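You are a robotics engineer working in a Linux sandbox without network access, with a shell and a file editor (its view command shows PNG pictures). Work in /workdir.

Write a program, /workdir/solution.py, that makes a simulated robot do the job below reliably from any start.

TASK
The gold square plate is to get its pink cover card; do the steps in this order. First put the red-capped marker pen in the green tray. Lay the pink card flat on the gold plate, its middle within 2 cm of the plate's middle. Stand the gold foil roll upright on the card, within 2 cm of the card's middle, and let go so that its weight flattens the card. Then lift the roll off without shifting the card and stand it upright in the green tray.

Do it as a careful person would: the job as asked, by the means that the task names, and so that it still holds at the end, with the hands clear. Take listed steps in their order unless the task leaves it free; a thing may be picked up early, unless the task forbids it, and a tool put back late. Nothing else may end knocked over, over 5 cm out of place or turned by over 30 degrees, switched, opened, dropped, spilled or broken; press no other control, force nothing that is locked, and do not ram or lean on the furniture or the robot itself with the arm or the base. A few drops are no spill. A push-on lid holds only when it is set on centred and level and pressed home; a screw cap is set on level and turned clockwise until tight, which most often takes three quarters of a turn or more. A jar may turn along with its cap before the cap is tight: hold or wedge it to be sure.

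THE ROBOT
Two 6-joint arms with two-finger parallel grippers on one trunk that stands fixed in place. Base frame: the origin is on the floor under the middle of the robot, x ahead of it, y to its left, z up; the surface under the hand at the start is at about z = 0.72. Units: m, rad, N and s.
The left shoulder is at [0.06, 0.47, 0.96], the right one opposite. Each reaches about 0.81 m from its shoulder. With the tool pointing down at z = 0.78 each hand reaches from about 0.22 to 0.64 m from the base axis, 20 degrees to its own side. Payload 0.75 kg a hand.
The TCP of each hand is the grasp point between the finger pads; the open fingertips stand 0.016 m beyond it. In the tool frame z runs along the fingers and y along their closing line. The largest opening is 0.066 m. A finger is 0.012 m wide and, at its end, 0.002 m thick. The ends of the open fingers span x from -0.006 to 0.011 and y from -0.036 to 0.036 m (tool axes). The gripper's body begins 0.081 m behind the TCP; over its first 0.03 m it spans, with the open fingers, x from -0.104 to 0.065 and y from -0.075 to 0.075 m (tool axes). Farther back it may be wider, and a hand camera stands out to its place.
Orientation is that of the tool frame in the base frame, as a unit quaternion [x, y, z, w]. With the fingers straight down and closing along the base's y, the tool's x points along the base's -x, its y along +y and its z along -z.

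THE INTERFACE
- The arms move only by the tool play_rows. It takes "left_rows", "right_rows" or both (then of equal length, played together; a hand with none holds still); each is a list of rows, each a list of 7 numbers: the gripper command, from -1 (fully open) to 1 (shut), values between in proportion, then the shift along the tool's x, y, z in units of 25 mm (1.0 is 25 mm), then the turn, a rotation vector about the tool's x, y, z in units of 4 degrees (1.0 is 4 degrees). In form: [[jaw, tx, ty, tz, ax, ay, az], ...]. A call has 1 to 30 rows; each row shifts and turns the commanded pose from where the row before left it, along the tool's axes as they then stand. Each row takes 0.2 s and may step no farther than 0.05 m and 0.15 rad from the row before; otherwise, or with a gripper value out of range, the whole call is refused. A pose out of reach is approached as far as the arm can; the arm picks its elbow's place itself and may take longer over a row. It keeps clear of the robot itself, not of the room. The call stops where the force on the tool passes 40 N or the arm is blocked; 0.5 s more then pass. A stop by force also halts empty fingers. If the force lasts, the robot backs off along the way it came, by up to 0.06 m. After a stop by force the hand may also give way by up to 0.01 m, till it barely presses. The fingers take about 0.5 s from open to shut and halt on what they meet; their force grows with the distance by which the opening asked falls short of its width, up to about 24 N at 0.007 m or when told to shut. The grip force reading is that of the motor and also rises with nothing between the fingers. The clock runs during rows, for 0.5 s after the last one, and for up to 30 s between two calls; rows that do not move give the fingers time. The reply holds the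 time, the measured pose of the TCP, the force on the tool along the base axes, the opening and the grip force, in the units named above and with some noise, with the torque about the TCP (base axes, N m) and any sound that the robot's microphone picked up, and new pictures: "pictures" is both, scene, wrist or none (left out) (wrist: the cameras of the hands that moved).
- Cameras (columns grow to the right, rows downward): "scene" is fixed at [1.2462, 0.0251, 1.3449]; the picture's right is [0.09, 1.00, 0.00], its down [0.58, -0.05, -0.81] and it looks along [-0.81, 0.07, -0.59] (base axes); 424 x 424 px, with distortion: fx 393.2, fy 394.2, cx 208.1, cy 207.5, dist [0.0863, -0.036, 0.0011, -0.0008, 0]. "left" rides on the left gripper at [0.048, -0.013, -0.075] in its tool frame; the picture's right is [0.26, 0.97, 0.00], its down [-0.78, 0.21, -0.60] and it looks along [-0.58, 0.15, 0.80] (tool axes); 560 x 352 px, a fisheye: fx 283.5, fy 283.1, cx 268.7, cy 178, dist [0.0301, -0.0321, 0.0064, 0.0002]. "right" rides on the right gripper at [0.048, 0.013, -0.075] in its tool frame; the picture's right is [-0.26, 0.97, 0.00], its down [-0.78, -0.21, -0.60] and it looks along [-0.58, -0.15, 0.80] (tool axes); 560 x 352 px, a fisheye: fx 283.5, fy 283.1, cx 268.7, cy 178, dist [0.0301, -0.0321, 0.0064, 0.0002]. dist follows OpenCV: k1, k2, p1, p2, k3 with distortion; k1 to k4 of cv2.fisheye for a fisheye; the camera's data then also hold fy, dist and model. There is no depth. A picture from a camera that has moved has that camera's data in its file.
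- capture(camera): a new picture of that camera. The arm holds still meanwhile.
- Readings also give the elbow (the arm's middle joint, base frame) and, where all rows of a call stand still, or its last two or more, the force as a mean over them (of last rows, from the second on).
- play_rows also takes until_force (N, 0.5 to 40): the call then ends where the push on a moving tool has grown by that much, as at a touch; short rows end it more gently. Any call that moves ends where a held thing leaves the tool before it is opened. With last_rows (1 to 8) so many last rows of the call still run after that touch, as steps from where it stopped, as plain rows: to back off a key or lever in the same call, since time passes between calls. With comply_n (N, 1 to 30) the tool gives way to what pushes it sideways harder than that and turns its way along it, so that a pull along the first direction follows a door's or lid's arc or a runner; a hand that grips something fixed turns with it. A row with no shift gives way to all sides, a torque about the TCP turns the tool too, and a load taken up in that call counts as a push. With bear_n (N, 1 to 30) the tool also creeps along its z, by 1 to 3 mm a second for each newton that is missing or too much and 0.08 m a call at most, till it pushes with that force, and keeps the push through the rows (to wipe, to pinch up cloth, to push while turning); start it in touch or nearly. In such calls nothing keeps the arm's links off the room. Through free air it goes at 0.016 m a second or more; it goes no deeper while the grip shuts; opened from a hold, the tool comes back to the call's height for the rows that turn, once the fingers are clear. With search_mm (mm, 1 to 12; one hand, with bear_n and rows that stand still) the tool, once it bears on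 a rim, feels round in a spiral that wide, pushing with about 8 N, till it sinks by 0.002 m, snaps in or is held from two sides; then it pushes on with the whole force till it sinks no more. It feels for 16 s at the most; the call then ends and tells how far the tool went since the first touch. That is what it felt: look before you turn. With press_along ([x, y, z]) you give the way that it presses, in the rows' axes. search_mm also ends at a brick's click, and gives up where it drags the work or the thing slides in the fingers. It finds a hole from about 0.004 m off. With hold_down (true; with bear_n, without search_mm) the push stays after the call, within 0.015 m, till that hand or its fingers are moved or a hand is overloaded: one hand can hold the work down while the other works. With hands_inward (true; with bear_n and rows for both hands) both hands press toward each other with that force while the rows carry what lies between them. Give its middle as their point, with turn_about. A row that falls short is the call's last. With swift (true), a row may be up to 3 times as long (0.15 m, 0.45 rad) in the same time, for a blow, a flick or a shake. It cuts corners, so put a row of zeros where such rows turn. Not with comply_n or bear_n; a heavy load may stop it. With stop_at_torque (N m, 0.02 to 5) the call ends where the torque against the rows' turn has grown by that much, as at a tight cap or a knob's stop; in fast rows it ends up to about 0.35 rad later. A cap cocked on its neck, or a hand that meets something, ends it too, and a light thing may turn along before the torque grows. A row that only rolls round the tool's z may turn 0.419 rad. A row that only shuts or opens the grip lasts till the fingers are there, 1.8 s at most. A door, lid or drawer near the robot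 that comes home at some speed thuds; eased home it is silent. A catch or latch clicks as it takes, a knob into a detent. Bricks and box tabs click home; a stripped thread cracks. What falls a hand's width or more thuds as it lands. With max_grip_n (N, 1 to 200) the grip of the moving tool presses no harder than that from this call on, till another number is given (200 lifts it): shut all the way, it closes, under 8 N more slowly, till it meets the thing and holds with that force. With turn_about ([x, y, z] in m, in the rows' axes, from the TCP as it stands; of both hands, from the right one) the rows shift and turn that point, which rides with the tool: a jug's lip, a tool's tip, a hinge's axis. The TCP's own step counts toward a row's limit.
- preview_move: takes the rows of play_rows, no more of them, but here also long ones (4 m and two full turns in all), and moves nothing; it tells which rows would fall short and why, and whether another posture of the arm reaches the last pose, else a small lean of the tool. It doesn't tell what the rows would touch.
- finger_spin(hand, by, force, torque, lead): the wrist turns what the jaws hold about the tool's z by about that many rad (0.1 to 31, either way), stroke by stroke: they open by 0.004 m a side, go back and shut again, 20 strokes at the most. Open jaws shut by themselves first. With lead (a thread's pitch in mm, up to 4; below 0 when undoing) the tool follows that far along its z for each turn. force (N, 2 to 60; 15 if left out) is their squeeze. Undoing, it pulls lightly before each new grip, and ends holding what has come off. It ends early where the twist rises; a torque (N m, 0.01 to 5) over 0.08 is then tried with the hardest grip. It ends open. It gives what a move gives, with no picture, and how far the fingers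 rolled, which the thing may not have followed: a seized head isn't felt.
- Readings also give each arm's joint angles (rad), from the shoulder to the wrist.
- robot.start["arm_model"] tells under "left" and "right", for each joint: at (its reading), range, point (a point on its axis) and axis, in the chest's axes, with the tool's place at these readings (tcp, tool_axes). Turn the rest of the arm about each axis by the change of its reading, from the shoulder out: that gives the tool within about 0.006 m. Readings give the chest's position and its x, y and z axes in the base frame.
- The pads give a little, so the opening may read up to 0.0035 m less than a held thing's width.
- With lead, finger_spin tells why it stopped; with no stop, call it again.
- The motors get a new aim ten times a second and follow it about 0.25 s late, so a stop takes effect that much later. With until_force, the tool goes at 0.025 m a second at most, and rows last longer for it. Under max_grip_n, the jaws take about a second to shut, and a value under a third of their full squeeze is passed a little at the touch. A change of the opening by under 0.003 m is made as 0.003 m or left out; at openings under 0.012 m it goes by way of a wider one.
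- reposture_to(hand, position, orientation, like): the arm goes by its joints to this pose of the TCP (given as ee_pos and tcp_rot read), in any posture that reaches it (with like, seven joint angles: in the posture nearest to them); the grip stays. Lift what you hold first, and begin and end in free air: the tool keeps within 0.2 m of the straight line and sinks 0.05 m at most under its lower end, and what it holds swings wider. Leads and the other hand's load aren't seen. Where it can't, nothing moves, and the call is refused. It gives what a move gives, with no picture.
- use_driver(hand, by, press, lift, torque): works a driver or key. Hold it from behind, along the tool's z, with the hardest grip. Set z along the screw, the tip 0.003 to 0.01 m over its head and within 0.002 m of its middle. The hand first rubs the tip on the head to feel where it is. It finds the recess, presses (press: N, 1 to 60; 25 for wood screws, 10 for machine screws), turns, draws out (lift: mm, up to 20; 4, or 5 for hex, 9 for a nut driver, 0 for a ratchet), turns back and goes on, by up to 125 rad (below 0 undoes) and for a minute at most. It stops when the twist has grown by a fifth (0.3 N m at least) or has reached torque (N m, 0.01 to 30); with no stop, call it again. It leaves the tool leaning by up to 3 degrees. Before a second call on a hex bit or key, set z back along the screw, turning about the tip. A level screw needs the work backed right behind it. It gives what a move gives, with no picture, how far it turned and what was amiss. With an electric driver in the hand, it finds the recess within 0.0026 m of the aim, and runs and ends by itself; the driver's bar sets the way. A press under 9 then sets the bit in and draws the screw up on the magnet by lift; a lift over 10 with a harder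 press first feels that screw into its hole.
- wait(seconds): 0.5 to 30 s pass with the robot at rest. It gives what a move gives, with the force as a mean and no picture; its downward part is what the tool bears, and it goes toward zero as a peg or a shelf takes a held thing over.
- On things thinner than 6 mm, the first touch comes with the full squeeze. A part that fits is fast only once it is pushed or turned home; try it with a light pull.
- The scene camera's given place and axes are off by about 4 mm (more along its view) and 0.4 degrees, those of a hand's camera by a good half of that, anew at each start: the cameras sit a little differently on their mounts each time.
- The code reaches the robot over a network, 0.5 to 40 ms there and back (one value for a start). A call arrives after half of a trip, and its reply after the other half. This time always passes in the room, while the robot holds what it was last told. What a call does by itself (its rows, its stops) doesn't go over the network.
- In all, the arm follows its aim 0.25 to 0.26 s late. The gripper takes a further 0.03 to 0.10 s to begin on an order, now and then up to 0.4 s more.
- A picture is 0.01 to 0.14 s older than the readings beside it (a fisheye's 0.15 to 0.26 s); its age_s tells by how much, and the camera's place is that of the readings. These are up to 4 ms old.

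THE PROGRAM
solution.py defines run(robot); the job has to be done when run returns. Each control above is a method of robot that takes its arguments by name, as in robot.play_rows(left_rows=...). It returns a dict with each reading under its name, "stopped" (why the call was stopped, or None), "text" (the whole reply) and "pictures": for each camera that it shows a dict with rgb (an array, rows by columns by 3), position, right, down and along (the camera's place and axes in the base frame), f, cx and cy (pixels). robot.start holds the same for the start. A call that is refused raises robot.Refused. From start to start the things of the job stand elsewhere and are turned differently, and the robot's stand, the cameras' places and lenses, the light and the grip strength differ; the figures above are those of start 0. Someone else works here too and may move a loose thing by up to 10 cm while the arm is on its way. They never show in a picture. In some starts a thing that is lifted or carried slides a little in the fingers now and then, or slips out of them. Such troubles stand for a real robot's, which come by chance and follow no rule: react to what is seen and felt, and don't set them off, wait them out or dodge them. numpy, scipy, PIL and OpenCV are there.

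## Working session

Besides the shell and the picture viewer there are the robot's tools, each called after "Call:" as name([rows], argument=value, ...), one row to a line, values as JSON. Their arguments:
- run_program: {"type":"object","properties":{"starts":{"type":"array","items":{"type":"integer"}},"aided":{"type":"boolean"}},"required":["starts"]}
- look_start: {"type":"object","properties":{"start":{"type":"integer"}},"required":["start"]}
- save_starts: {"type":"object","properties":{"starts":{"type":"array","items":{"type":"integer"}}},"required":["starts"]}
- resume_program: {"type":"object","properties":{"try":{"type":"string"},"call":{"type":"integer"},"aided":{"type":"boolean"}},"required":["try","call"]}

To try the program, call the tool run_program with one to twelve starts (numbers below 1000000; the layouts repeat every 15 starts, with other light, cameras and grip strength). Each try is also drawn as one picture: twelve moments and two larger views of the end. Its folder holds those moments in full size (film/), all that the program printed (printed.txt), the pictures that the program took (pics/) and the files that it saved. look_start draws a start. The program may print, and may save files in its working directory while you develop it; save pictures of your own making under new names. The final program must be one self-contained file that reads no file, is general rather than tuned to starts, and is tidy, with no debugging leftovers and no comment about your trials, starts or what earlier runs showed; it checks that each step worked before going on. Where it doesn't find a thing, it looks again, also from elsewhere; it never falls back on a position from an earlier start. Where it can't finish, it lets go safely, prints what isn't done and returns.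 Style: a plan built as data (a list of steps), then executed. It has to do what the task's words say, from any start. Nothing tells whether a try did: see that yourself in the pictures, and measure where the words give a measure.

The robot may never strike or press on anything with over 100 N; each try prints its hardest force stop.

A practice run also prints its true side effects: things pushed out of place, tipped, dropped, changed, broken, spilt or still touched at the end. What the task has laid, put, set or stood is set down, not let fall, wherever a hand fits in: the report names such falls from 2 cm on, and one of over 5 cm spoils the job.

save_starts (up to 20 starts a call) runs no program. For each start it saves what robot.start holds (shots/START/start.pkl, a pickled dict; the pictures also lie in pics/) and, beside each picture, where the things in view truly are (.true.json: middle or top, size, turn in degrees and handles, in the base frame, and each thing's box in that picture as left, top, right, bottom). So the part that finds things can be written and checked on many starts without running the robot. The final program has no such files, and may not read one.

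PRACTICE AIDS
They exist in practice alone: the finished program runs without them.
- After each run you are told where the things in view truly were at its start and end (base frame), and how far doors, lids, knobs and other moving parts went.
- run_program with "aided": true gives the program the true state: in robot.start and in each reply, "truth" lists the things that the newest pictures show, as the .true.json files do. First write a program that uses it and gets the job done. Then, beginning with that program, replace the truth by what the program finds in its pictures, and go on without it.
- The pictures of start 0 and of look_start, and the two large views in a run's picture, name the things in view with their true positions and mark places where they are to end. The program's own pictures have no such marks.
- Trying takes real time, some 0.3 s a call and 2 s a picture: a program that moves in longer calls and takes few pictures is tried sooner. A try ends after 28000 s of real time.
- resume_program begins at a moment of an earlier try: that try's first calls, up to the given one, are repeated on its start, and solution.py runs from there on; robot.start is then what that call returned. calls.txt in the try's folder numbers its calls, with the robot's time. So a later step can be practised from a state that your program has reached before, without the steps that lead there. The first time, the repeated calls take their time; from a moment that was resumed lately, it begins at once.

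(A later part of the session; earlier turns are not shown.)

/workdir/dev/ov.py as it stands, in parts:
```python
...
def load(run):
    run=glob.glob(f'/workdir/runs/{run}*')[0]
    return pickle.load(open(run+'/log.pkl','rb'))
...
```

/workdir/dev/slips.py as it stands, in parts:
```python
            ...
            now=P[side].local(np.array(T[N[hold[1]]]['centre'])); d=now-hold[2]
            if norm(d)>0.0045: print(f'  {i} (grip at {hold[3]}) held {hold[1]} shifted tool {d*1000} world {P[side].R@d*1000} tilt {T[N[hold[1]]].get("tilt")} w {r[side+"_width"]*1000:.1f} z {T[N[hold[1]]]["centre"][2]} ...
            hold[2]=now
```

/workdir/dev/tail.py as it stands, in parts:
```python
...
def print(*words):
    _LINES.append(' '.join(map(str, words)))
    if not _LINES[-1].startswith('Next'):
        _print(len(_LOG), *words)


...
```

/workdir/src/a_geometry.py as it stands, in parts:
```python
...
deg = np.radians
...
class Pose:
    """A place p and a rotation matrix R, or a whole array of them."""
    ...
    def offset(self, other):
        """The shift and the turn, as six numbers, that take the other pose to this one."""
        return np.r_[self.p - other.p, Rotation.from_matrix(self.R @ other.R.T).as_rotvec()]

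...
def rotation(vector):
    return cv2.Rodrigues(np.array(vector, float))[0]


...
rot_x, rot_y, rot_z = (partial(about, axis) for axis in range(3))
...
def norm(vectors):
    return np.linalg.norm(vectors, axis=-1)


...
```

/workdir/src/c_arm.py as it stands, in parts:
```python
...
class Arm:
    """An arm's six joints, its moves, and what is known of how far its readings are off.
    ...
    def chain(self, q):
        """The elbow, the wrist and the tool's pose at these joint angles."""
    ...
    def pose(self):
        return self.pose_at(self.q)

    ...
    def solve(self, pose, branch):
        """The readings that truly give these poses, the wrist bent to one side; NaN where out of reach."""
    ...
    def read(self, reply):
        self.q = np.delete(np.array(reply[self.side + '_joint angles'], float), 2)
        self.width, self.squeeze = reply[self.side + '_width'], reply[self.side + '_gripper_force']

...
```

Call:
run_program(starts=[0,6,7,8,9,10,11,12,13,14], aided=true)

```text
start 0: the program ran to its end; ended at 260 s after 184 calls; force stops 0; side effects: foil roll tipped; foil roll was dropped, not set down; foil roll was let fall 8 cm into its place; picture: runs/012_start0/film.png
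truly, at the start (base frame, m): marker pen middle [0.412, 0.123, 0.729], turned -124.0 degrees; tray middle [0.675, -0.142, 0.737], turned 137.0 degrees; lot card middle [0.684, 0.324, 0.804], turned -85.0 degrees; blanking plate middle [0.612, 0.085, 0.724], turned 34.0 degrees; foil roll middle [0.684, 0.324, 0.761], turned -85.0 degrees; dusty plate middle [0.75, 0.15, 0.724], turned 180.0 degrees
truly, at the end (base frame, m): marker pen middle [0.65, -0.119, 0.733], turned -164.0 degrees; tray middle [0.677, -0.147, 0.737], turned 137.0 degrees; lot card middle [0.609, 0.081, 0.73], turned -81.0 degrees; blanking plate middle [0.612, 0.085, 0.724], turned 34.0 degrees; foil roll middle [0.515, -0.002, 0.748], turned -139.0 degrees
23    STOP 23 stopped in row 4 (right hand): the held thing left the tool; the commanded pose is now the measured one
24 the right arm stopped: stopped in row 4 (right hand): the held thing left the tool; the commanded pose is now the measured one
175    STOP 175 stopped in row 9 (right hand): the held thing left the tool; the commanded pose is now the measured one
176 the right arm stopped: stopped in row 9 (right hand): the held thing left the tool; the commanded pose is now the measured one
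179 no way to take the roll to its place
180 no way to take the roll to its place
181 no way to take the roll to its place
182 no way to take the roll to its place
183 no way to take the roll to its place
184 no way to take the roll to its place
184 Not done: stand the roll in the tray

start 6: the program ran to its end; ended at 457 s after 359 calls; force stops 24, the hardest at 40 N; side effects: none; picture: runs/012_start6/film.png
truly, at the start (base frame, m): marker pen middle [0.408, -0.048, 0.729], turned -113.0 degrees; tray middle [0.518, -0.307, 0.737], turned -97.0 degrees; lot card middle [0.67, 0.182, 0.804], turned -66.0 degrees; blanking plate middle [0.531, 0.067, 0.724], turned -131.0 degrees; foil roll middle [0.67, 0.182, 0.761], turned -66.0 degrees
truly, at the end (base frame, m): marker pen middle [0.5, -0.284, 0.733], turned -112.0 degrees; tray middle [0.518, -0.307, 0.737], turned -97.0 degrees; lot card middle [0.536, 0.059, 0.73], turned -72.0 degrees; blanking plate middle [0.531, 0.067, 0.724], turned -131.0 degrees; foil roll middle [0.517, 0.067, 0.773], turned -63.0 degrees; dusty plate middle [0.75, 0.03, 0.724], turned 180.0 degrees
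he readings are from after the stop); the commanded pose is now the measured one
296 the right arm stopped: stopped in row 3 (right hand): the force on the tool passed its limit at 40 N (the readings are from after the stop); the commanded pose is now the measured one
318    STOP 318 stopped in row 5 (right hand): the force on the tool passed its limit at 40 N (the readings are from after the stop); the commanded pose is now the measured one
319 the right arm stopped: stopped in row 5 (right hand): the force on the tool passed its limit at 40 N (the readings are from after the stop); the commanded pose is now the measured one
320    STOP 320 stopped in row 4 (right hand): the force on the tool passed its limit at 40 N (the readings are from after the stop); the commanded pose is now the measured one
321 the right arm stopped: stopped in row 4 (right hand): the force on the tool passed its limit at 40 N (the readings are from after the stop); the commanded pose is now the measured one
322    STOP 322 stopped in row 3 (right hand): the force on the tool passed its limit at 40 N (the readings are from after the stop); the commanded pose is now the measured one
323 the right arm stopped: stopped in row 3 (right hand): the force on the tool passed its limit at 40 N (the readings are from after the stop); the commanded pose is now the measured one
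349    STOP 349 stopped in row 5 (right hand): the force on the tool passed its limit at 40 N (the readings are from after the stop); the commanded pose is now the measured one
350 the right arm stopped: stopped in row 5 (right hand): the force on the tool passed its limit at 40 N (the readings are from after the stop); the commanded pose is now the measured one
351    STOP 351 stopped in row 3 (right hand): the force on the tool passed its limit at 40 N (the readings are from after the stop); the commanded pose is now the measured one
352 the right arm stopped: stopped in row 3 (right hand): the force on the tool passed its limit at 40 N (the readings are from after the stop); the commanded pose is now the measured one
353    STOP 353 stopped in row 3 (right hand): the force on the tool passed its limit at 40 N (the readings are from after the stop); the commanded pose is now the measured one
354 the right arm stopped: stopped in row 3 (right hand): the force on the tool passed its limit at 40 N (the readings are from after the stop); the commanded pose is now the measured one
359 Not done: stand the roll in the tray

start 7: the program ran to its end; ended at 274 s after 192 calls; force stops 0; side effects: none; picture: runs/012_start7/film.png
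truly, at the start (base frame, m): marker pen middle [0.46, 0.219, 0.729], turned 154.0 degrees; tray middle [0.633, -0.127, 0.737], turned -114.0 degrees; lot card middle [0.612, 0.315, 0.804], turned -41.0 degrees; blanking plate middle [0.633, 0.093, 0.724], turned 28.0 degrees; foil roll middle [0.612, 0.315, 0.761], turned -41.0 degrees
truly, at the end (base frame, m): marker pen middle [0.617, -0.158, 0.732], turned -159.0 degrees; tray middle [0.633, -0.127, 0.737], turned -114.0 degrees; lot card middle [0.636, 0.095, 0.73], turned -9.0 degrees; blanking plate middle [0.633, 0.093, 0.724], turned 28.0 degrees; foil roll middle [0.629, -0.087, 0.765], turned -76.0 degrees
192 The job is done.

start 8: the program ran to its end; ended at 305 s after 222 calls; force stops 0; side effects: none; picture: runs/012_start8/film.png
truly, at the start (base frame, m): marker pen middle [0.412, 0.31, 0.729], turned 142.0 degrees; tray middle [0.55, -0.078, 0.737], turned -157.0 degrees; lot card middle [0.638, 0.343, 0.804], turned -120.0 degrees; blanking plate middle [0.465, 0.168, 0.724], turned -171.0 degrees; foil roll middle [0.638, 0.343, 0.761], turned -120.0 degrees
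truly, at the end (base frame, m): marker pen middle [0.544, -0.057, 0.734], turned 37.0 degrees; tray middle [0.55, -0.078, 0.737], turned -157.0 degrees; lot card middle [0.466, 0.169, 0.73], turned -126.0 degrees; blanking plate middle [0.465, 0.168, 0.724], turned -171.0 degrees; foil roll middle [0.606, -0.076, 0.765], turned 139.0 degrees
46 the pen is no longer where it was
190 the roll has slid in the fingers and is to be gripped anew
222 The job is done.

start 9: the program ran to its end; ended at 120 s after 82 calls; force stops 0; side effects: none; picture: runs/012_start9/film.png
truly, at the start (base frame, m): marker pen middle [0.302, 0.219, 0.729], turned -74.0 degrees; tray middle [0.57, -0.027, 0.737], turned 129.0 degrees; lot card middle [0.598, 0.38, 0.804], turned 18.0 degrees; blanking plate middle [0.493, 0.397, 0.724], turned -23.0 degrees; foil roll middle [0.598, 0.38, 0.761], turned 18.0 degrees
truly, at the end (base frame, m): marker pen middle [0.546, -0.024, 0.733], turned 114.0 degrees; tray middle [0.569, -0.027, 0.737], turned 129.0 degrees; lot card middle [0.352, 0.129, 0.721], turned -76.0 degrees; blanking plate middle [0.493, 0.397, 0.724], turned -23.0 degrees; foil roll middle [0.598, 0.38, 0.761], turned 18.0 degrees
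57 the left arm has no free way
57 the left arm has no free way
73 no way to take the card to its place
74 no way to take the card to its place
75 no way to take the card to its place
76 no way to take the card to its place
77 no way to take the card to its place
78 no way to take the card to its place
79 no way to take the card to its place
80 no way to take the card to its place
81 no way to take the card to its place
82 no way to take the card to its place
82 Not done: lay the card on the plate; stand the roll on the card; stand the roll in the tray

start 10: the program ran to its end; ended at 457 s after 370 calls; force stops 24, the hardest at 40 N; side effects: none; picture: runs/012_start10/film.png
truly, at the start (base frame, m): marker pen middle [0.405, -0.099, 0.729], turned 60.0 degrees; tray middle [0.643, -0.22, 0.737], turned 0.0 degrees; lot card middle [0.735, 0.286, 0.804], turned 166.0 degrees; blanking plate middle [0.526, 0.122, 0.724], turned -126.0 degrees; foil roll middle [0.735, 0.286, 0.761], turned 166.0 degrees
truly, at the end (base frame, m): marker pen middle [0.609, -0.221, 0.733], turned 45.0 degrees; tray middle [0.643, -0.22, 0.737], turned -1.0 degrees; lot card middle [0.529, 0.118, 0.73], turned 140.0 degrees; blanking plate middle [0.526, 0.122, 0.724], turned -126.0 degrees; foil roll middle [0.458, 0.005, 0.761], turned 172.0 degrees; dusty plate middle [0.75, 0.035, 0.724], turned -180.0 degrees
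its limit at 40 N (the readings are from after the stop); the commanded pose is now the measured one
238 the left arm stopped: stopped in row 4 (left hand): the force on the tool passed its limit at 40 N (the readings are from after the stop); the commanded pose is now the measured one
266    STOP 266 stopped in row 4 (left hand): the force on the tool passed its limit at 40 N (the readings are from after the stop); the commanded pose is now the measured one
267 the left arm stopped: stopped in row 4 (left hand): the force on the tool passed its limit at 40 N (the readings are from after the stop); the commanded pose is now the measured one
268    STOP 268 stopped in row 4 (left hand): the force on the tool passed its limit at 40 N (the readings are from after the stop); the commanded pose is now the measured one
269 the left arm stopped: stopped in row 4 (left hand): the force on the tool passed its limit at 40 N (the readings are from after the stop); the commanded pose is now the measured one
270    STOP 270 stopped in row 4 (left hand): the force on the tool passed its limit at 40 N (the readings are from after the stop); the commanded pose is now the measured one
271 the left arm stopped: stopped in row 4 (left hand): the force on the tool passed its limit at 40 N (the readings are from after the stop); the commanded pose is now the measured one
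297    STOP 297 stopped in row 3 (left hand): the force on the tool passed its limit at 40 N (the readings are from after the stop); the commanded pose is now the measured one
298 the left arm stopped: stopped in row 3 (left hand): the force on the tool passed its limit at 40 N (the readings are from after the stop); the commanded pose is now the measured one
299    STOP 299 stopped in row 3 (left hand): the force on the tool passed its limit at 40 N (the readings are from after the stop); the commanded pose is now the measured one
300 the left arm stopped: stopped in row 3 (left hand): the force on the tool passed its limit at 40 N (the readings are from after the stop); the commanded pose is now the measured one
301    STOP 301 stopped in row 5 (left hand): the force on the tool passed its limit at 40 N (the readings are from after the stop); the commanded pose is now the measured one
302 the left arm stopped: stopped in row 5 (left hand): the force on the tool passed its limit at 40 N (the readings are from after the stop); the commanded pose is now the measured one
370 Not done: stand the roll in the tray

start 11: the program ran to its end; ended at 239 s after 160 calls; force stops 0; side effects: none; picture: runs/012_start11/film.png
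truly, at the start (base frame, m): marker pen middle [0.36, 0.281, 0.729], turned 80.0 degrees; tray middle [0.449, -0.201, 0.737], turned 6.0 degrees; lot card middle [0.647, 0.26, 0.804], turned -63.0 degrees; blanking plate middle [0.536, 0.241, 0.724], turned 91.0 degrees; foil roll middle [0.647, 0.26, 0.761], turned -63.0 degrees
truly, at the end (base frame, m): marker pen middle [0.486, -0.196, 0.733], turned -39.0 degrees; tray middle [0.449, -0.201, 0.737], turned 6.0 degrees; lot card middle [0.536, 0.24, 0.73], turned -69.0 degrees; blanking plate middle [0.536, 0.241, 0.724], turned 91.0 degrees; foil roll middle [0.375, -0.172, 0.765], turned 159.0 degrees
160 The job is done.

start 12: the program ran to its end; ended at 169 s after 121 calls; force stops 0; side effects: none; picture: runs/012_start12/film.png
truly, at the start (base frame, m): marker pen middle [0.258, 0.036, 0.729], turned 125.0 degrees; tray middle [0.59, 0.027, 0.737], turned 90.0 degrees; lot card middle [0.328, 0.281, 0.804], turned 59.0 degrees; blanking plate middle [0.347, 0.103, 0.724], turned 84.0 degrees; foil roll middle [0.328, 0.281, 0.761], turned 59.0 degrees; dusty plate middle [0.536, 0.313, 0.724], turned -135.0 degrees
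truly, at the end (base frame, m): marker pen middle [0.57, 0.046, 0.733], turned -75.0 degrees; tray middle [0.59, 0.026, 0.737], turned 90.0 degrees; lot card middle [0.345, 0.104, 0.73], turned 49.0 degrees; blanking plate middle [0.347, 0.103, 0.724], turned 84.0 degrees; foil roll middle [0.607, 0.101, 0.765], turned 141.0 degrees; dusty plate middle [0.536, 0.313, 0.724], turned -135.0 degrees
121 The job is done.

start 13: the program ran to its end; ended at 248 s after 181 calls; force stops 0; side effects: none; picture: runs/012_start13/film.png
truly, at the start (base frame, m): marker pen middle [0.452, 0.122, 0.729], turned -59.0 degrees; tray middle [0.538, -0.172, 0.737], turned 9.0 degrees; lot card middle [0.699, 0.213, 0.804], turned 156.0 degrees; blanking plate middle [0.605, 0.073, 0.724], turned -29.0 degrees; foil roll middle [0.699, 0.213, 0.761], turned 156.0 degrees
truly, at the end (base frame, m): marker pen middle [0.554, -0.15, 0.733], turned -7.0 degrees; tray middle [0.537, -0.172, 0.737], turned 9.0 degrees; lot card middle [0.607, 0.072, 0.73], turned 118.0 degrees; blanking plate middle [0.605, 0.073, 0.724], turned -29.0 degrees; foil roll middle [0.488, -0.2, 0.765], turned 158.0 degrees
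181 The job is done.

start 14: the program ran to its end; ended at 255 s after 174 calls; force stops 0; side effects: none; picture: runs/012_start14/film.png
truly, at the start (base frame, m): marker pen middle [0.24, 0.511, 0.729], turned 132.0 degrees; tray middle [0.639, 0.467, 0.737], turned -7.0 degrees; lot card middle [0.28, 0.765, 0.804], turned -31.0 degrees; blanking plate middle [0.351, 0.536, 0.724], turned 67.0 degrees; foil roll middle [0.28, 0.765, 0.761], turned -31.0 degrees
truly, at the end (base frame, m): marker pen middle [0.214, 0.487, 0.728], turned 133.0 degrees; tray middle [0.639, 0.467, 0.737], turned -7.0 degrees; lot card middle [0.28, 0.765, 0.804], turned -31.0 degrees; blanking plate middle [0.351, 0.536, 0.724], turned 67.0 degrees; foil roll middle [0.28, 0.765, 0.761], turned -31.0 degrees; dusty plate middle [0.486, 0.698, 0.724], turned -135.0 degrees
25 the fingers did not get hold of the pen
49 the fingers did not get hold of the pen
72 the fingers did not get hold of the pen
95 the fingers did not get hold of the pen
104 the pen is no longer where it was
114 the pen is no longer where it was
124 the pen is no longer where it was
134 the pen is no longer where it was
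144 the pen is no longer where it was
154 the pen is no longer where it was
164 the pen is no longer where it was
174 the pen is no longer where it was
174 Not done: put the marker pen in the tray; lay the card on the plate; stand the roll on the card; stand the roll in the tray
```

```bash
cd /workdir; sed -i 's/if norm(d)>0.0045:/if norm(d)>0.009:/; s/if r\[.stopped.\]: print(i,.STOP.,r\[.stopped.\])/if r["stopped"]: print(i,"STOP",r["stopped"][:75])/' dev/slips.py; python3 dev/slips.py runs/012_start{0,7,8,9,11,12,13,14}; python3 dev/slips.py runs/012_start6 | head -12;  python3 dev/slips.py runs/012_start10 | head -12; awk '$1>=165' runs/012_start0/dev.txt | cut -c1-230 | head -24
```

```text
== 012_start0
23 STOP stopped in row 4 (right hand): the held thing left the tool; the commanded 
  23 (grip at 19) held pen shifted tool [45.9 13.4 45.3] world [-18.5   1.3 -63.2] tilt 18 w 0.0 z 0.729
  25 (grip at 19) held pen shifted tool [-121.9  573.8  202.2] world [ 121.3  577.2 -192.8] tilt 18 w 0.0 z 0.729
  26 (grip at 19) held pen shifted tool [ 3.1 12.4 12.6] world [ -2.2  12.7 -12.5] tilt 18 w 0.0 z 0.729
175 STOP stopped in row 9 (right hand): the held thing left the tool; the commanded 
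  175 (grip at 171) held roll shifted tool [ 23.5 129.   87.3] world [-96.7  91.3 -84.4] tilt 90 w 0.0 z 0.748
  177 (grip at 171) held roll shifted tool [-227.2  337.6  177.7] world [ 246.   335.5 -155.4] tilt 90 w 0.0 z 0.748
== 012_start7
  25 pen moved [ 2. -2. -6.] tilt 0
  26 pen moved [-5.  5. -1.] tilt 36
  84 (grip at 80) held card shifted tool [ 5.5 13.3 12.9] world [ 11.8  -5.8 -14.2] tilt 8 w 1.2 z 0.904
  85 (grip at 80) held card shifted tool [13.  -8.   3.5] world [  3.7 -14.3   5.2] tilt 27 w 1.2 z 0.778
== 012_start8
  29 pen moved [  1.  -1. -13.] tilt 0
  43 pen moved [-54.  34.   1.] tilt 126
  183 (grip at 182) held roll shifted tool [18.   0.9 25.6] world [ -0.6   2.5 -31.2] tilt 1 w 53.5 z 0.765
== 012_start9
  22 (grip at 18) held pen shifted tool [-9.   6.4 -4.8] world [ 4.7 10.6  3.2] tilt 29 w 18.7 z 0.8
  23 (grip at 18) held pen shifted tool [ 1.  -9.   0.7] world [9.  1.6 0.6] tilt 2 w 18.7 z 0.759
  58 (grip at 54) held card shifted tool [ -8.4  -5.  -15.6] world [ 5.3 13.  11.9] tilt 26 w 1.4 z 0.778
== 012_start11
== 012_start12
== 012_start13
  82 (grip at 78) held card shifted tool [-11.5   0.5   3.2] world [11.4  3.  -1.9] tilt 25 w 1.3 z 0.799
== 012_start14
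  93 pen moved [ 6.  5. -1.] tilt 56
  94 pen moved [-32. -29.   0.] tilt 145
== 012_start6
144 STOP stopped in row 3 (right hand): the force on the tool passed its limit at 40
146 STOP stopped in row 3 (right hand): the force on the tool passed its limit at 40
148 STOP stopped in row 4 (right hand): the force on the tool passed its limit at 40
175 STOP stopped in row 3 (right hand): the force on the tool passed its limit at 40
177 STOP stopped in row 4 (right hand): the force on the tool passed its limit at 40
179 STOP stopped in row 3 (right hand): the force on the tool passed its limit at 40
204 STOP stopped in row 5 (right hand): the force on the tool passed its limit at 40
206 STOP stopped in row 3 (right hand): the force on the tool passed its limit at 40
208 STOP stopped in row 3 (right hand): the force on the tool passed its limit at 40
  211 roll moved [ 2.  1. -3.] tilt 0
233 STOP stopped in row 4 (right hand): the force on the tool passed its limit at 40
== 012_start10
  58 card moved [ 0.  0. -5.] tilt 0
84 STOP stopped in row 3 (left hand): the force on the tool passed its limit at 40 
86 STOP stopped in row 3 (left hand): the force on the tool passed its limit at 40 
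88 STOP stopped in row 3 (left hand): the force on the tool passed its limit at 40 
  91 roll moved [ 3. -1. -8.] tilt 0
115 STOP stopped in row 4 (left hand): the force on the tool passed its limit at 40 
117 STOP stopped in row 4 (left hand): the force on the tool passed its limit at 40 
119 STOP stopped in row 4 (left hand): the force on the tool passed its limit at 40 
  123 roll moved [ -4.   0. -11.] tilt 0
145 STOP stopped in row 6 (left hand): the force on the tool passed its limit at 40 
147 STOP stopped in row 3 (left hand): the force on the tool passed its limit at 40 
Next: put the marker pen in the tray
   STOP 23 stopped in row 4 (right hand): the held thing left the tool; the commanded pose is now the measured one
the right arm stopped: stopped in row 4 (right hand): the held thing left the tool; the commanded pose is now the measured one
Next: put the marker pen in the tray
Next: lay the card on the plate
Next: stand the roll on the card
Next: stand the roll in the tray
Next: stand the roll in the tray
  166 240.0 move right to [501. -16. 784.] err [ 0.   0.3 -1.2] [ 0.1 -0.2  0.3] w 66.0/0.1 play [ 8. -4. 51. 12.]
  168 240.0 look 0.3s tray[6,5,1] card[5,7,0] roll[5,6,1] plate[5,5,1] pen[6,4,0] | right off [ 4.6  1.1 -1.8] [-1.5  0.5  2.3] loc [-0.7 -0.2  1.7]
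  170 242.1 move right to [501. -15. 784.] err [1.2 0.5 0.7] [ 0.2  0.3 -0.3] w 66.0/0.1 play [ 10. -10.  57.   8.]
  171 243.6 jaw 0 -> 55.5/24.0
  172 245.2 move right to [502. -15. 810.] err [ 1.8 -0.5 10.8] [ 0.3 -0.7  0.2] w 55.5/24.0 play [19. -7. 74. 13.]
  174 245.2 look 0.7s tray[7,5,1] card[5,6,0] roll![6,5,-1] plate[5,4,1] pen[6,4,0] | right off [ 4.8  1.5 -2.1] [-1.4  0.4  2.5] loc [-0.8  0.3  1.5] | slid [ 1.1 -0.5  0.4] [ 0.1 -0.3 -0.1] tilt 1
   STOP 175 stopped in row 9 (right hand): the held thing left the tool; the commanded pose is now the measured one
  176 249.7 travel 0.0s right to [ 694. -179.  815.] dip 52 err [-74.5  90.4  40. ] [ 0.4 -2.8 20.7] q [0.49, 0.9, 0.99, 0.61, 0.71, -1.0] w 0.0
the right arm stopped: stopped in row 9 (right hand): the held thing left the tool; the commanded pose is now the measured one
  177 255.8 travel 0.0s right to [ 310. -470. 1000.] dip 90 err [-2.6 -0.3  5.9] [ 0.2 -1.4  0.1] q [-0.03, -0.41, 2.16, 0.02, 1.33, -0.01] w 0.0
  179 257.2 look 0.3s tray[7,6,1] card[4,6,0] roll[9,6,0] plate[5,4,1] pen[6,5,0]
Next: stand the roll in the tray
no way to take the roll to its place
  180 257.2 look 0.1s tray[7,6,1] card[4,6,0] roll[9,6,0] plate[5,4,1] pen[6,4,0]
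Next: stand the roll in the tray
no way to take the roll to its place
```

```bash
cd /workdir && cat > dev/seg.sh <<'E'
#!/bin/bash
# seg.sh RUN FROM TO : part of the dev log, shortened
awk -v a=$2 -v b=$3 '{ if ($1 ~ /^[0-9]+$/) n=$1; if (n>=a && n<=b) print }' /workdir/runs/$1/dev.txt | grep -v "^   STOP" | sed 's/ (the readings are from.*//; s/; the commanded pose is now.*//' | cut -c1-${4:-225}
E
chmod +x dev/seg.sh; dev/seg.sh 012_start6 128 152; echo; dev/seg.sh 012_start10 70 92; python3 - <<'E'
import pickle, numpy as np
np.set_printoptions(linewidth=200, suppress=True, precision=2)
for run,side,idx in (('012_start6','right',range(140,147)),('012_start10','left',range(80,87))):
    L=pickle.load(open(f'/workdir/runs/{run}/log.pkl','rb'))['log']
    for i in idx:
        e=L[i-1]; r=e['reply']
        if e['name']=='capture': continue
        print(i,e['name'], r.get(side+'_ee_pos'), r.get(side+'_ft_force'), r[side+'_joint angles'], r[side+'_width'])
E
```

```text
  128 182.2 travel 0.0s right to [492.  27. 852.] dip 45 err [-0.4  0.1  1.4] [ 0.3  0.4 -0.4] q [0.95, 0.8, 1.23, -0.66, 0.47, 0.97] w 65.9
  130 182.2 look 0.3s tray[8,-2,1] card[11,-5,0] roll[8,-5,0] plate[7,-5,1] pen[9,-2,0] | right off [ 4.  -0.   1.7] [-1.7 -1.4  1.7] loc [-1.  -0.6  1.4]
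  132 182.2 look 0.3s tray[8,-2,1] card[10,-5,0] roll[7,-5,0] plate[7,-5,1] pen[9,-2,0] | right off [3.9 0.2 2.2] [-1.9 -1.3  1.6] loc [-1.2 -0.3  1.9]
  133 184.6 move right to [511.  41. 827.] err [-1.3  1.9  0. ] [0.1 0.1 0.2] w 65.9/0.0 play [ 1. -9. 44.  8.]
  135 184.6 look 0.3s tray[8,-2,1] card[10,-5,0] roll[7,-4,0] plate[7,-5,1] pen[9,-2,0] | right off [3.5 0.  2.6] [-2.  -1.2  1.5] loc [-1.5 -0.5  2.2]
  139 189.2 move right to [539.  58. 795.] err [ 0.6 -1.9 -1.6] [-0.2 -0.  -0.3] w 65.9/0.0 play [ 7. -3. 53. 12.]
  141 189.2 look 0.3s tray[8,-2,1] card[8,-5,0] roll[8,-4,0] plate[7,-5,1] pen[9,-2,0] | right off [ 3.7 -0.5 -2.2] [-2.  -1.2  1.3] loc [-1.7 -0.5 -1.8]
  142 190.5 move right to [540.  57. 795.] err [ 1.  -0.1 -0.1] [-0.1 -0.2 -0.2] w 65.9/0.0 play [ 8. -6. 56.  6.]
  143 192.0 jaw 0 -> 54.7/33.6
  145 193.7 move right to [541.  58. 820.] err [ -1.3  -1.  -24.1] [ 0.   0.6 -0.3] w 54.7/33.2 play [24. -3. 88. 12.]
the right arm stopped: stopped in row 3 (right hand): the force on the tool passed its limit at 40 N
  147 195.5 travel 0.0s right to [ 537. -363.  813.] dip 45 err [ -0.4 419.9 -17.2] [-0.   0.4 97. ] q [0.91, 1.1, 0.83, -0.52, 0.53, 0.78] w 54.6
the right arm stopped: stopped in row 3 (right hand): the force on the tool passed its limit at 40 N
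  149 197.6 travel 0.0s right to [438. -44. 809.] dip 45 err [ 96.8 102.2 -12.3] [ 0.2  0.7 44.8] q [0.92, 1.1, 0.82, -0.52, 0.54, 0.79] w 54.6
the right arm stopped: stopped in row 4 (right hand): the force on the tool passed its limit at 40 N
  150 198.7 move right to [535.  58. 791.] err [0.3 1.2 6.6] [ 0.3 -0.  -0.2] w 54.6/33.0 play [24. -3. 88. 12.]
  152 203.4 move right to [496.  37. 845.] err [-1.5  0.4 -1.1] [ 0.   0.2 -0.1] w 65.7/0.0 play [ 8. -4. 56.  7.]

   73 103.5 move left to [706. 295. 820.] err [-1.2 -0.1 -6.3] [ 0.2  0.3 -0.1] w 65.9/0.0 play [16. -5. 50. 13.]
   75 103.5 look 0.3s tray[-2,0,1] card[-4,-3,0] roll[-5,-5,1] plate[-1,-5,1] pen[-3,0,0] | left off [-10.1 -14.6  -0.9] [ 2.9 -0.7 -2.5] loc [0.1 0.2 0.2]
   78 107.0 move left to [729. 282. 784.] err [ 0.2 -1.   0.8] [-0.2 -0.2 -0.2] w 65.9/0.1 play [ 6. -3. 46. 18.]
   80 107.0 look 0.3s tray[-2,-1,1] card[-4,-3,0] roll[-6,-5,1] plate[0,-6,1] pen[-3,0,0] | left off [ -9.7 -14.   -1.1] [ 3.4  0.1 -2.2] loc [0.6 0.1 0.1]
   82 109.0 move left to [727. 282. 784.] err [ 0.3 -0.1  0.8] [-0.1 -0.2  0.2] w 65.9/0.1 play [ 9.  2. 52. 22.]
   83 110.5 jaw 0 -> 53.6/23.0
   85 112.3 move left to [728. 282. 811.] err [ -3.    1.1 -24.9] [ 0.4  0.7 -0.2] w 53.6/22.9 play [24.  5. 83. 28.]
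the left arm stopped: stopped in row 3 (left hand): the force on the tool passed its limit at 40 N
   87 114.0 travel 0.0s left to [523. 115. 821.] dip 52 err [202.3 167.  -30.9] [ 0.4  0.2 55.6] q [0.19, 1.09, 0.82, 0.4, 0.61, -0.54] w 53.6
the left arm stopped: stopped in row 3 (left hand): the force on the tool passed its limit at 40 N
   89 116.0 travel 0.0s left to [485. -14. 810.] dip 52 err [239.3 295.6 -21.6] [ 0.7  0.3 59.2] q [0.19, 1.09, 0.82, 0.4, 0.62, -0.55] w 53.6
the left arm stopped: stopped in row 3 (left hand): the force on the tool passed its limit at 40 N
   90 117.3 move left to [724. 282. 781.] err [ 2.9 -1.9 11.7] [-0.4 -0.9 -0.4] w 53.6/22.6 play [24.  5. 83. 28.]
   92 121.9 move left to [693. 301. 844.] err [-0.3 -2.3 -1. ] [-0.1  0.2 -0.3] w 65.9/0.0 play [11. -1. 55. 20.]
142 play_rows [0.5373, 0.0584, 0.7981] [0.3, -0.9, -9.7] [0.908, 1.114, 0.0, 0.799, -0.524, 0.539, 0.785] 0.0659
143 play_rows [0.537, 0.0587, 0.7981] [10.2, 15.2, -3.9] [0.909, 1.114, 0.0, 0.798, -0.522, 0.539, 0.78] 0.0547
144 play_rows [0.5361, 0.058, 0.7989] [2.5, 2.3, -0.7] [0.908, 1.107, 0.0, 0.806, -0.511, 0.539, 0.773] 0.0547
145 reposture_to [0.5356, 0.0576, 0.7987] [11.1, 13.2, -2.1] [0.909, 1.107, 0.0, 0.805, -0.511, 0.545, 0.778] 0.0547
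146 play_rows [0.5337, 0.0574, 0.7984] [-1.8, -2.4, 0.6] [0.911, 1.098, 0.0, 0.826, -0.525, 0.531, 0.787] 0.0546
81 play_rows [0.7327, 0.2976, 0.7758] [34.1, -5.3, -9.4] [0.185, 1.121, 0.0, 0.81, 0.403, 0.613, -0.543] 0.0659
82 play_rows [0.7373, 0.2973, 0.786] [5.2, 0.0, -7.7] [0.187, 1.108, 0.0, 0.808, 0.405, 0.599, -0.538] 0.0659
83 play_rows [0.7375, 0.2968, 0.7865] [-3.3, 1.0, -1.9] [0.187, 1.107, 0.0, 0.808, 0.405, 0.597, -0.536] 0.0536
84 play_rows [0.7351, 0.2973, 0.7869] [2.9, -1.2, 0.6] [0.187, 1.098, 0.0, 0.822, 0.4, 0.602, -0.536] 0.0536
85 reposture_to [0.7343, 0.2975, 0.7872] [-9.8, 2.0, -1.0] [0.187, 1.098, 0.0, 0.82, 0.396, 0.607, -0.532] 0.0536
86 play_rows [0.735, 0.2961, 0.7892] [9.8, -1.5, -1.1] [0.187, 1.096, 0.0, 0.82, 0.405, 0.607, -0.545] 0.0536
```

```bash
cd /workdir && cat > dev/torq.py <<'E'
exec(open('/workdir/dev/ov.py').read().split("if __name__")[0])
np.set_printoptions(precision=2)
def jac(a,q):
    p=a.chain(q)[2]; return np.array([a.chain(q+1e-5*e)[2].offset(p) for e in np.eye(6)]).T/1e-5
def table(run):
    D=load(run); rb=types.SimpleNamespace(start=D['start']); A={s:Arm(rb,s) for s in('left','right')}; out={s:[] for s in A}; prev={s:A[s].q for s in A}
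    for i,l in enumerate(D['log'],1):
        for s,a in A.items():
            if s+'_rows' in l['kw'] or l['kw'].get('hand')==s:
                r=l['reply']; a.read(r); J=jac(a,a.q); tau=J.T@np.r_[r[s+'_ft_force'],r[s+'_moment']]
                out[s].append(np.r_[i,a.q,a.q-prev[s],tau,norm(np.array(r[s+'_ft_force'])),bool(r['stopped']),a.squeeze>10 and a.width>.045]); prev[s]=a.q
    return {s:np.array(v) for s,v in out.items()},A
if __name__=='__main__':
  for run in sys.argv[1:]:
    run=os.path.basename(run); T,A=table(run)
    for s,t in T.items():
        if len(t)<8: continue
        ok=t[(t[:,20]==0)&(t[:,21]==0)]; ld=t[(t[:,20]==0)&(t[:,21]==1)]
        print(run[4:],s[0],'lo',np.percentile(ok[:,13:19],8,0),'hi',np.percentile(ok[:,13:19],92,0),'maxF',t[:,19].max().round(),'min elbow',t[:,3].min(), 'loaded sh/el',ld[:,14:16].min(0) if len(ld) else '',ld[:,14:16].max(0) if len(ld) else '')
E
python3 dev/torq.py runs/010* runs/012*
```

```text
start0 l lo [-2.16 -2.44 -4.48 -0.98 -3.7  -0.07] hi [2.9  3.43 4.95 0.54 3.84 0.07] maxF 27.0 min elbow 0.92 loaded sh/el [-3.59 -5.9 ] [6.92 5.66]
start0 r lo [-1.57 -1.64 -4.76 -0.15 -3.19 -0.06] hi [0.65 3.84 4.97 0.62 3.51 0.07] maxF 37.0 min elbow 0.721 loaded sh/el [-11.7   -9.14] [5.83 5.01]
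start3 l lo [-0.74 -3.15 -4.46 -0.62 -3.09 -0.09] hi [0.77 5.38 5.14 0.49 3.49 0.08] maxF 26.0 min elbow 1.103 loaded sh/el [-3.12 -3.16] [7.24 6.86]
start3 r lo [-1.18 -2.7  -5.88 -0.56 -4.77 -0.07] hi [1.48 3.39 6.03 0.43 4.51 0.07] maxF 30.0 min elbow 0.86 loaded sh/el [-1.94 -5.52] [5.92 5.84]
start4 l lo [-2.57 -2.65 -4.02 -0.28 -3.21 -0.1 ] hi [1.12 4.38 5.62 0.85 4.46 0.08] maxF 34.0 min elbow 0.81 loaded sh/el [-1.9  -4.22] [5.02 1.01]
start4 r lo [-1.47 -2.35 -4.83 -0.24 -3.87 -0.05] hi [1.45 3.76 6.36 0.58 4.41 0.08] maxF 33.0 min elbow 0.922 loaded sh/el [-1.75 -5.32] [7.49 5.36]
start5 l lo [-1.37 -2.68 -4.09 -0.83 -2.93 -0.08] hi [1.32 3.57 4.96 0.39 3.38 0.07] maxF 30.0 min elbow 0.796 loaded sh/el [-2.17 -2.2 ] [5.74 6.85]
start5 r lo [-2.45 -3.91 -5.35 -0.43 -4.16 -0.08] hi [0.64 2.03 5.92 0.45 4.33 0.08] maxF 28.0 min elbow 0.857 loaded sh/el [0.69 2.06] [7.35 7.16]
start0 l lo [-2.5  -2.21 -4.4  -0.91 -3.62 -0.09] hi [3.04 3.47 4.69 0.66 3.74 0.09] maxF 28.0 min elbow 0.887 loaded sh/el [-2.82 -3.49] [7.4  5.84]
start0 r lo [-1.35 -1.03 -4.83 -0.57 -3.68 -0.08] hi [1.59 1.62 4.92 0.38 3.62 0.07] maxF 30.0 min elbow 0.955 loaded sh/el [-1.57 -5.35] [ 3.19 -3.25]
start10 l lo [-1.89 -2.62 -4.54 -0.31 -3.29 -0.07] hi [1.72 4.75 4.43 0.28 3.33 0.06] maxF 36.0 min elbow 0.714 loaded sh/el [-4.93 -4.2 ] [6.84 7.15]
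start10 r lo [-0.71 -0.5  -4.39 -0.15 -2.87 -0.03] hi [0.44 2.79 6.65 0.2  4.38 0.06] maxF 28.0 min elbow 0.929 loaded sh/el  
start11 l lo [-1.94 -2.29 -4.35 -1.19 -3.17 -0.05] hi [2.15 3.4  5.09 0.86 3.93 0.07] maxF 32.0 min elbow 0.73 loaded sh/el [-2.83 -2.7 ] [7.18 6.96]
start11 r lo [-0.47 -0.87 -4.31 -0.23 -3.54 -0.08] hi [0.66 1.46 4.94 0.44 3.31 0.05] maxF 24.0 min elbow 1.1 loaded sh/el  
start12 l lo [-1.21 -2.71 -6.15 -1.09 -4.83 -0.05] hi [2.21 3.69 5.26 0.49 4.07 0.06] maxF 33.0 min elbow 0.611 loaded sh/el [-2.25 -1.27] [5.04 7.09]
start13 l lo [-1.08 -3.38 -4.17 -0.36 -3.04 -0.07] hi [1.17 4.18 4.84 0.37 3.2  0.06] maxF 29.0 min elbow 0.855 loaded sh/el [-1.91 -1.79] [7.56 6.78]
start13 r lo [-0.75 -0.25 -4.27 -0.49 -3.21 -0.05] hi [1.4  2.01 5.58 0.33 4.37 0.06] maxF 26.0 min elbow 0.963 loaded sh/el [-1.61 -1.34] [6.24 4.77]
start14 l lo [-0.35 -1.93 -3.78 -0.33 -2.22 -0.06] hi [0.49 2.54 2.82 0.33 1.33 0.07] maxF 16.0 min elbow 2.098 loaded sh/el  
start6 l lo [-2.13 -2.75 -3.93 -0.98 -3.13 -0.07] hi [2.36 4.19 3.8  0.66 3.34 0.08] maxF 28.0 min elbow 0.946 loaded sh/el [-2.46 -3.56] [7.45 4.25]
start6 r lo [-2.04 -1.41 -4.45 -0.35 -3.37 -0.09] hi [1.68 2.89 4.11 0.33 3.14 0.1 ] maxF 34.0 min elbow 0.759 loaded sh/el [-2.5  -5.96] [7.36 5.87]
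start7 l lo [-1.78 -2.64 -4.26 -0.59 -3.14 -0.06] hi [1.36 2.5  5.59 0.69 4.3  0.09] maxF 34.0 min elbow 0.827 loaded sh/el [-3.37 -3.59] [6.98 7.14]
start7 r lo [-2.08 -2.59 -5.66 -0.31 -4.89 -0.08] hi [0.57 3.42 6.79 0.72 4.72 0.05] maxF 36.0 min elbow 0.67 loaded sh/el [-1.09 -3.21] [7.1  6.95]
start8 l lo [-3.71 -2.21 -4.58 -0.32 -3.46 -0.04] hi [1.02 2.05 5.7  1.23 4.44 0.05] maxF 30.0 min elbow 0.995 loaded sh/el [-1.89 -3.96] [5.75 6.79]
start8 r lo [-1.49 -0.4  -4.55 -0.71 -3.72 -0.08] hi [1.61 1.73 5.51 0.3  3.78 0.08] maxF 29.0 min elbow 0.831 loaded sh/el [-2.17 -2.24] [7.44 6.69]
start9 l lo [-1.1  -2.76 -5.34 -0.91 -3.98 -0.06] hi [0.87 3.79 4.87 1.05 3.2  0.07] maxF 31.0 min elbow 0.864 loaded sh/el  
```

```bash
cd /workdir && cat > dev/torq2.py <<'E'
exec(open('/workdir/dev/torq.py').read().split("if __name__")[0])
def rows(run,s):
    D=load(run); rb=types.SimpleNamespace(start=D['start']); a=Arm(rb,s); pose=a.chain(a.aim)[2]; out=[]; prev=a.q
    for i,l in enumerate(D['log'],1):
        r=l['reply']
        if s+'_rows' in l['kw']:
            for row in l['kw'][s+'_rows']: pose=pose@Pose(np.array(row[1:4])*0.025,rotation(np.array(row[4:])*deg(4)))
        elif l['kw'].get('hand')==s: pose=Pose(l['kw']['position'],Rotation.from_quat(l['kw']['orientation']).as_matrix())
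        else: continue
        a.read(r)
        if r['stopped']: pose=a.chain(a.q)[2]
        aim=a.solve(pose,a.branch); F=np.array(r[s+'_ft_force']); J=jac(a,a.q); Fc=F@rot_z(a.sense*a.q[0])
        out.append(np.r_[i,a.q,(a.q-aim)*1000,(a.q-prev)*1000,Fc,J[:3].T@F,r[s+'_moment'],a.squeeze>10 and a.width>.045,bool(r['stopped'])]); prev=a.q
    return np.array(out)
if __name__=='__main__':
    np.set_printoptions(precision=1)
    for t in rows(sys.argv[1],sys.argv[2]):
        if int(sys.argv[3])<=t[0]<=int(sys.argv[4]): print(int(t[0]),'q',np.round(t[2:4],2).tolist(),round(t[5],2),'lag',t[7:13].round(),'dq',t[13:19].round(),'F',t[19:22].round(),'tau',t[22:28],'load' if t[-2] else '','STOP' if t[-1] else '')
E
python3 dev/torq2.py 012_start6 right 1 50; python3 dev/torq2.py 012_start6 right 120 155
```

```text
Traceback (most recent call last):
  File "/workdir/dev/torq2.py", line 1, in <module>
    exec(open('/workdir/dev/torq.py').read().split("if __name__")[0])
    ~~~~^^^^^^^^^^^^^^^^^^^^^^^^^^^^^^^^^^^^^^^^^^^^^^^^^^^^^^^^^^^^^
  File "<string>", line 1
    exec(open('/workdir/dev/ov.py').read().split("
                                                 ^
SyntaxError: unterminated string literal (detected at line 1)
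Traceback (most recent call last):
  File "/workdir/dev/torq2.py", line 1, in <module>
    exec(open('/workdir/dev/torq.py').read().split("if __name__")[0])
    ~~~~^^^^^^^^^^^^^^^^^^^^^^^^^^^^^^^^^^^^^^^^^^^^^^^^^^^^^^^^^^^^^
  File "<string>", line 1
    exec(open('/workdir/dev/ov.py').read().split("
                                                 ^
SyntaxError: unterminated string literal (detected at line 1)
```

```bash
cd /workdir && sed -i '1s/.*/exec(open("\/workdir\/dev\/torq.py").read().rsplit("if __name__",1)[0])/' dev/torq2.py; python3 dev/torq2.py 012_start6 right 1 50; python3 dev/torq2.py 012_start6 right 120 155
```

```text
2 q [-0.35, 2.12] 1.36 lag [-2. 20. -4.  7.  7. -2.] dq [-742. -594.  730.   -1. -164. -740.] F [12.  2.  4.] tau [ 0.5 -0.3 -4.2  0.4 -2.5  0. ]  
4 q [0.87, 1.0] 1.27 lag [-3. -1.  6. -2.  9.  3.] dq [  871.  1227. -1123.   -11.   -89.  -288.] F [-22.   0.   3.] tau [0.1 1.5 5.5 0.1 4.3 0. ]  
7 q [0.87, 1.03] 1.26 lag [ -5.  51. -13.  -9.  15.  -2.] dq [ 8. -1. 32. 33. -9.  7.] F [28. -1. -5.] tau [-0.5 -1.6 -7.  -0.1 -5.6  0. ]  
8 q [0.87, 1.04] 1.25 lag [ -4.  55. -13.  -3.  13.  -0.] dq [ 2. -7.  7.  9. -7. -5.] F [13. -1. -7.] tau [-0.7  1.7 -2.1 -0.2 -2.7  0. ]  
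9 q [0.85, 1.04] 1.25 lag [ 0. 50. -9.  6.  4. -5.] dq [  0. -16.   5.  -5.  -5.   1.] F [22.  1. -5.] tau [ 0.6 -0.2 -5.1  0.2 -4.5  0. ]  
12 q [0.89, 1.06] 1.17 lag [ 1. -4. -1. -3.  6. -2.] dq [  0.  37.  23.   2. -75.   7.] F [3. 0. 6.] tau [ 0.2 -3.8 -2.5  0.1 -0.6  0. ]  
13 q [0.9, 1.06] 1.18 lag [-0. -5. 11. -1.  0.  4.] dq [-2. 10. -6. -9. 10.  0.] F [-11.  -0.   4.] tau [ 0.  -0.2  2.3 -0.   2.2  0. ]  
16 q [0.98, 1.06] 1.09 lag [ 4. -5.  9. -9.  3.  3.] dq [  2.  82.  -1.   7. -92.  -7.] F [-6.  1.  6.] tau [ 0.5 -1.7  0.6  0.2  1.3  0. ]  
17 q [0.98, 1.06] 1.09 lag [ 4. -4.  3. -6. -8.  3.] dq [-3.  2.  7.  5.  0.  0.] F [1. 0. 4.] tau [ 0.2 -2.2 -1.3  0.1 -0.2  0. ]  
18 q [0.98, 1.06] 1.1 lag [ 3.  9. 15. -0. -4.  3.] dq [-2.  0. -2. -3.  9.  0.] F [-11.   1.   3.] tau [0.6 0.8 2.9 0.2 2.2 0. ]  
19 q [0.98, 1.06] 1.09 lag [-4. 23. 15. -7. -3.  4.] dq [ 0.  0. -2.  1. -9.  0.] F [-4. -1. -2.] tau [-0.7  2.   1.9 -0.3  0.8  0. ]  
22 q [0.98, 1.06] 1.09 lag [ -4.  44.   5.  -9. -10.  -3.] dq [2. 0. 4. 0. 2. 0.] F [ 24.  -1. -10.] tau [-0.8 -0.  -5.6 -0.2 -4.9  0. ]  
23 q [0.98, 1.06] 1.1 lag [-3. 44.  5. -3. -0.  1.] dq [ 1.  0.  0.  6. 10.  4.] F [17. -0. -3.] tau [-0.3 -2.3 -5.  -0.  -3.4  0. ]  
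24 q [0.94, 1.07] 1.15 lag [-4. 45.  2. -1. -6. -1.] dq [ -1. -46.   1.   0.  47.   2.] F [23. -1. -9.] tau [-0.7  0.4 -5.1 -0.2 -4.7  0. ]  
27 q [0.71, 1.51] 0.93 lag [ 2. -1. -1. -0.  8.  0.] dq [-479. -228.  440.   -9. -220. -505.] F [-15.  -0.   4.] tau [-0.   0.9  4.6 -0.1  2.9  0. ]  
30 q [0.74, 1.5] 0.89 lag [ 1. -6. -3.  4.  5. -6.] dq [ -1.  33.  -2.  -2. -40.   4.] F [3. 1. 4.] tau [ 0.5 -2.7 -2.3  0.2 -0.7  0. ]  
31 q [0.75, 1.5] 0.9 lag [-4. -2. -3.  6.  1. -9.] dq [0. 7. 0. 0. 5. 1.] F [-4.  0.  3.] tau [ 0.1 -0.8  0.7  0.   0.8  0. ]  
32 q [0.77, 1.5] 0.87 lag [-2. -7. -3. -0. 13.  2.] dq [  3.  21.   0. -10. -24.  13.] F [ 0. -0. 10.] tau [-0.1 -4.7 -2.4 -0.  -0.1  0. ]  
33 q [0.77, 1.5] 0.87 lag [-2. -9. -3. -4. 11.  7.] dq [ 0. -2.  0. -4. -2.  5.] F [-0. -1. -0.] tau [-0.7  0.3  0.3 -0.2  0.1  0. ]  
34 q [0.63, 1.48] 1.02 lag [ 1. 42.  4. -6.  1.  7.] dq [   7. -132.  -20.    4.  150.    3.] F [ 4. -1. -8.] tau [-0.4  3.1  0.6 -0.2 -0.7  0. ]  
37 q [-0.39, 2.14] 1.36 lag [ 3. 20. -9.  2. -2. -4.] dq [ -419. -1020.   652.    31.   337.   754.] F [14.  2.  2.] tau [ 0.3  0.1 -4.1  0.4 -2.7  0. ]  
38 q [-0.39, 2.14] 1.36 lag [ 3. 20. -7.  2. -2. -4.] dq [0. 0. 2. 0. 0. 0.] F [-0. -1.  1.] tau [-0.3 -0.3 -0.3 -0.2  0.   0. ]  
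120 q [1.14, 0.76] 0.6 lag [-3. -3. 17. -6. -5.  2.] dq [  25.  188. -267.  -89.   49.  118.] F [-29.   1.   6.] tau [ 2.9  0.8  4.5 -0.2  3.9  0. ]  
123 q [0.84, 1.18] 0.56 lag [-1. 47. -3. -2.  7. -3.] dq [ -53. -307.  418.  135.  -33. -190.] F [24. -0. -8.] tau [-2.   2.5 -3.4  0.2 -3.1  0. ]  
124 q [-0.3, 2.08] 1.33 lag [ -4.  25. -11.  11.  -3. -11.] dq [ -660. -1138.   898.  -724.   764.  1037.] F [14.  1.  2.] tau [-0.1  0.2 -4.1  0.2 -2.7  0. ]  
125 q [-0.38, 2.12] 1.36 lag [-5. 23. -8.  6. -2. -9.] dq [-31. -77.  44. -39.  37.  49.] F [14.  1.  2.] tau [ 0.1  0.3 -4.   0.2 -2.8  0. ]  
127 q [0.78, 1.25] 0.5 lag [-5.  3.  4.  3. 13. -6.] dq [ 930. 1154. -878. -700. -860.  954.] F [-15.  -1.   4.] tau [-1.5 -0.9  2.7  0.1  2.   0. ]  
128 q [0.8, 1.23] 0.47 lag [ -5.  -1.  11.  10.   7. -11.] dq [ 25.  21. -17. -12. -30.  21.] F [-18.  -1.   5.] tau [-1.5 -1.2  3.1  0.2  2.2  0. ]  
133 q [0.92, 1.08] 0.47 lag [ -1.   1.   7.   7.   2. -10.] dq [ -14.  129. -147.   24.    0.  -45.] F [-22.  -1.   5.] tau [-1.6 -0.5  3.8  0.2  2.7  0. ]  
136 q [1.12, 0.81] 0.52 lag [ 2.  4.  5.  4.  2. -5.] dq [ -21.  192. -270.  102.   51. -126.] F [-27.  -0.   6.] tau [-1.5  0.2  4.2  0.2  3.4  0. ]  
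137 q [1.12, 0.81] 0.52 lag [  1.  50. -12.  11.   5. -15.] dq [ -4.   2.   1.   8.   1. -12.] F [21.  1. -8.] tau [ 1.9  1.7 -2.2  0.1 -2.5  0. ]  
138 q [1.12, 0.82] 0.52 lag [-5. 54. -3.  5.  2. -7.] dq [ -1.   0.  11. -12.  -5.  16.] F [ 33.   1. -11.] tau [ 2.1  1.8 -3.9 -0.  -3.7  0. ]  
139 q [1.11, 0.82] 0.52 lag [-6. 53. 13. -2.  0.  0.] dq [ 0. -5. -4. -3.  4.  2.] F [ 2. -1. -8.] tau [-0.5  5.5  2.8  0.3  0.6  0. ]  
142 q [1.11, 0.8] 0.54 lag [-3. 57.  4. -6.  5.  3.] dq [  0.   0. -21.  15.  15. -20.] F [ -1.  -1. -10.] tau [-0.6  7.   4.1  0.4  1.2  0. ]  
143 q [1.11, 0.8] 0.54 lag [-2. 57.  3. -4.  5. -2.] dq [ 1.  0. -1.  2.  0. -5.] F [18.  1. -4.] tau [ 1.9 -0.2 -2.8 -0.  -2.4  0. ] load 
144 q [1.11, 0.81] 0.54 lag [-0.  0. -0.  0.  0. -0.] dq [-1. -7.  8. 11.  0. -7.] F [ 3. -1. -1.] tau [-0.2 -0.  -0.5 -0.1 -0.4  0. ] load STOP
145 q [1.11, 0.8] 0.55 lag [-2. 56.  3. -1. 10.  4.] dq [ 1.  0. -1.  0.  6.  5.] F [17. -1. -2.] tau [ 0.4 -1.3 -3.3 -0.3 -2.3  0. ] load 
146 q [1.1, 0.83] 0.53 lag [ 0. -0.  0. -0. -0.  0.] dq [  2.  -9.  21. -14. -14.   9.] F [-3. -0.  1.] tau [-0.2  0.1  0.5  0.   0.4  0. ] load STOP
147 q [1.1, 0.83] 0.53 lag [-3. 56.  4.  2.  5. -4.] dq [ 0.  0.  0.  3.  1. -3.] F [31.  0. -3.] tau [ 1.6 -2.8 -6.3 -0.4 -4.2  0. ] load 
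148 q [1.1, 0.82] 0.54 lag [ 0. -0.  0.  0. -0.  0.] dq [ 4.  0. -4.  4. 11. 12.] F [11.  1. -0.] tau [ 1.4 -1.5 -2.5 -0.1 -1.7  0. ] load STOP
149 q [1.1, 0.82] 0.54 lag [-3. 54.  6. -1.  4. -3.] dq [ 0. -2.  2.  0.  0. -2.] F [26.  1. -2.] tau [ 2.  -2.8 -5.6 -0.3 -3.7  0. ] load 
150 q [1.1, 0.82] 0.55 lag [-2. 16.  7.  9. 14. -9.] dq [ 1.  2. -7.  0.  2.  5.] F [-20.  -1.   4.] tau [-2.1  0.3  3.2  0.   2.7  0. ] load 
151 q [1.1, 0.82] 0.54 lag [-2. 16.  7.  7.  5. -9.] dq [ 0.  0.  0. -2. -9.  0.] F [-6. -1.  3.] tau [-0.9 -1.4  0.1 -0.1  0.6  0. ]  
152 q [0.84, 1.17] 0.48 lag [-3. 56. -4.  3.  5. -1.] dq [  35. -258.  356. -133.  -60.  171.] F [25.  1. -8.] tau [ 2.   2.2 -3.8 -0.2 -3.1  0. ]  
155 q [-0.27, 2.07] 1.29 lag [ 4. 29. -7. -4.  0.  2.] dq [ -892. -1109.   893.   651.   817.  -907.] F [14.  1.  1.] tau [ 0.4  0.2 -4.   0.2 -2.7  0. ]  
```

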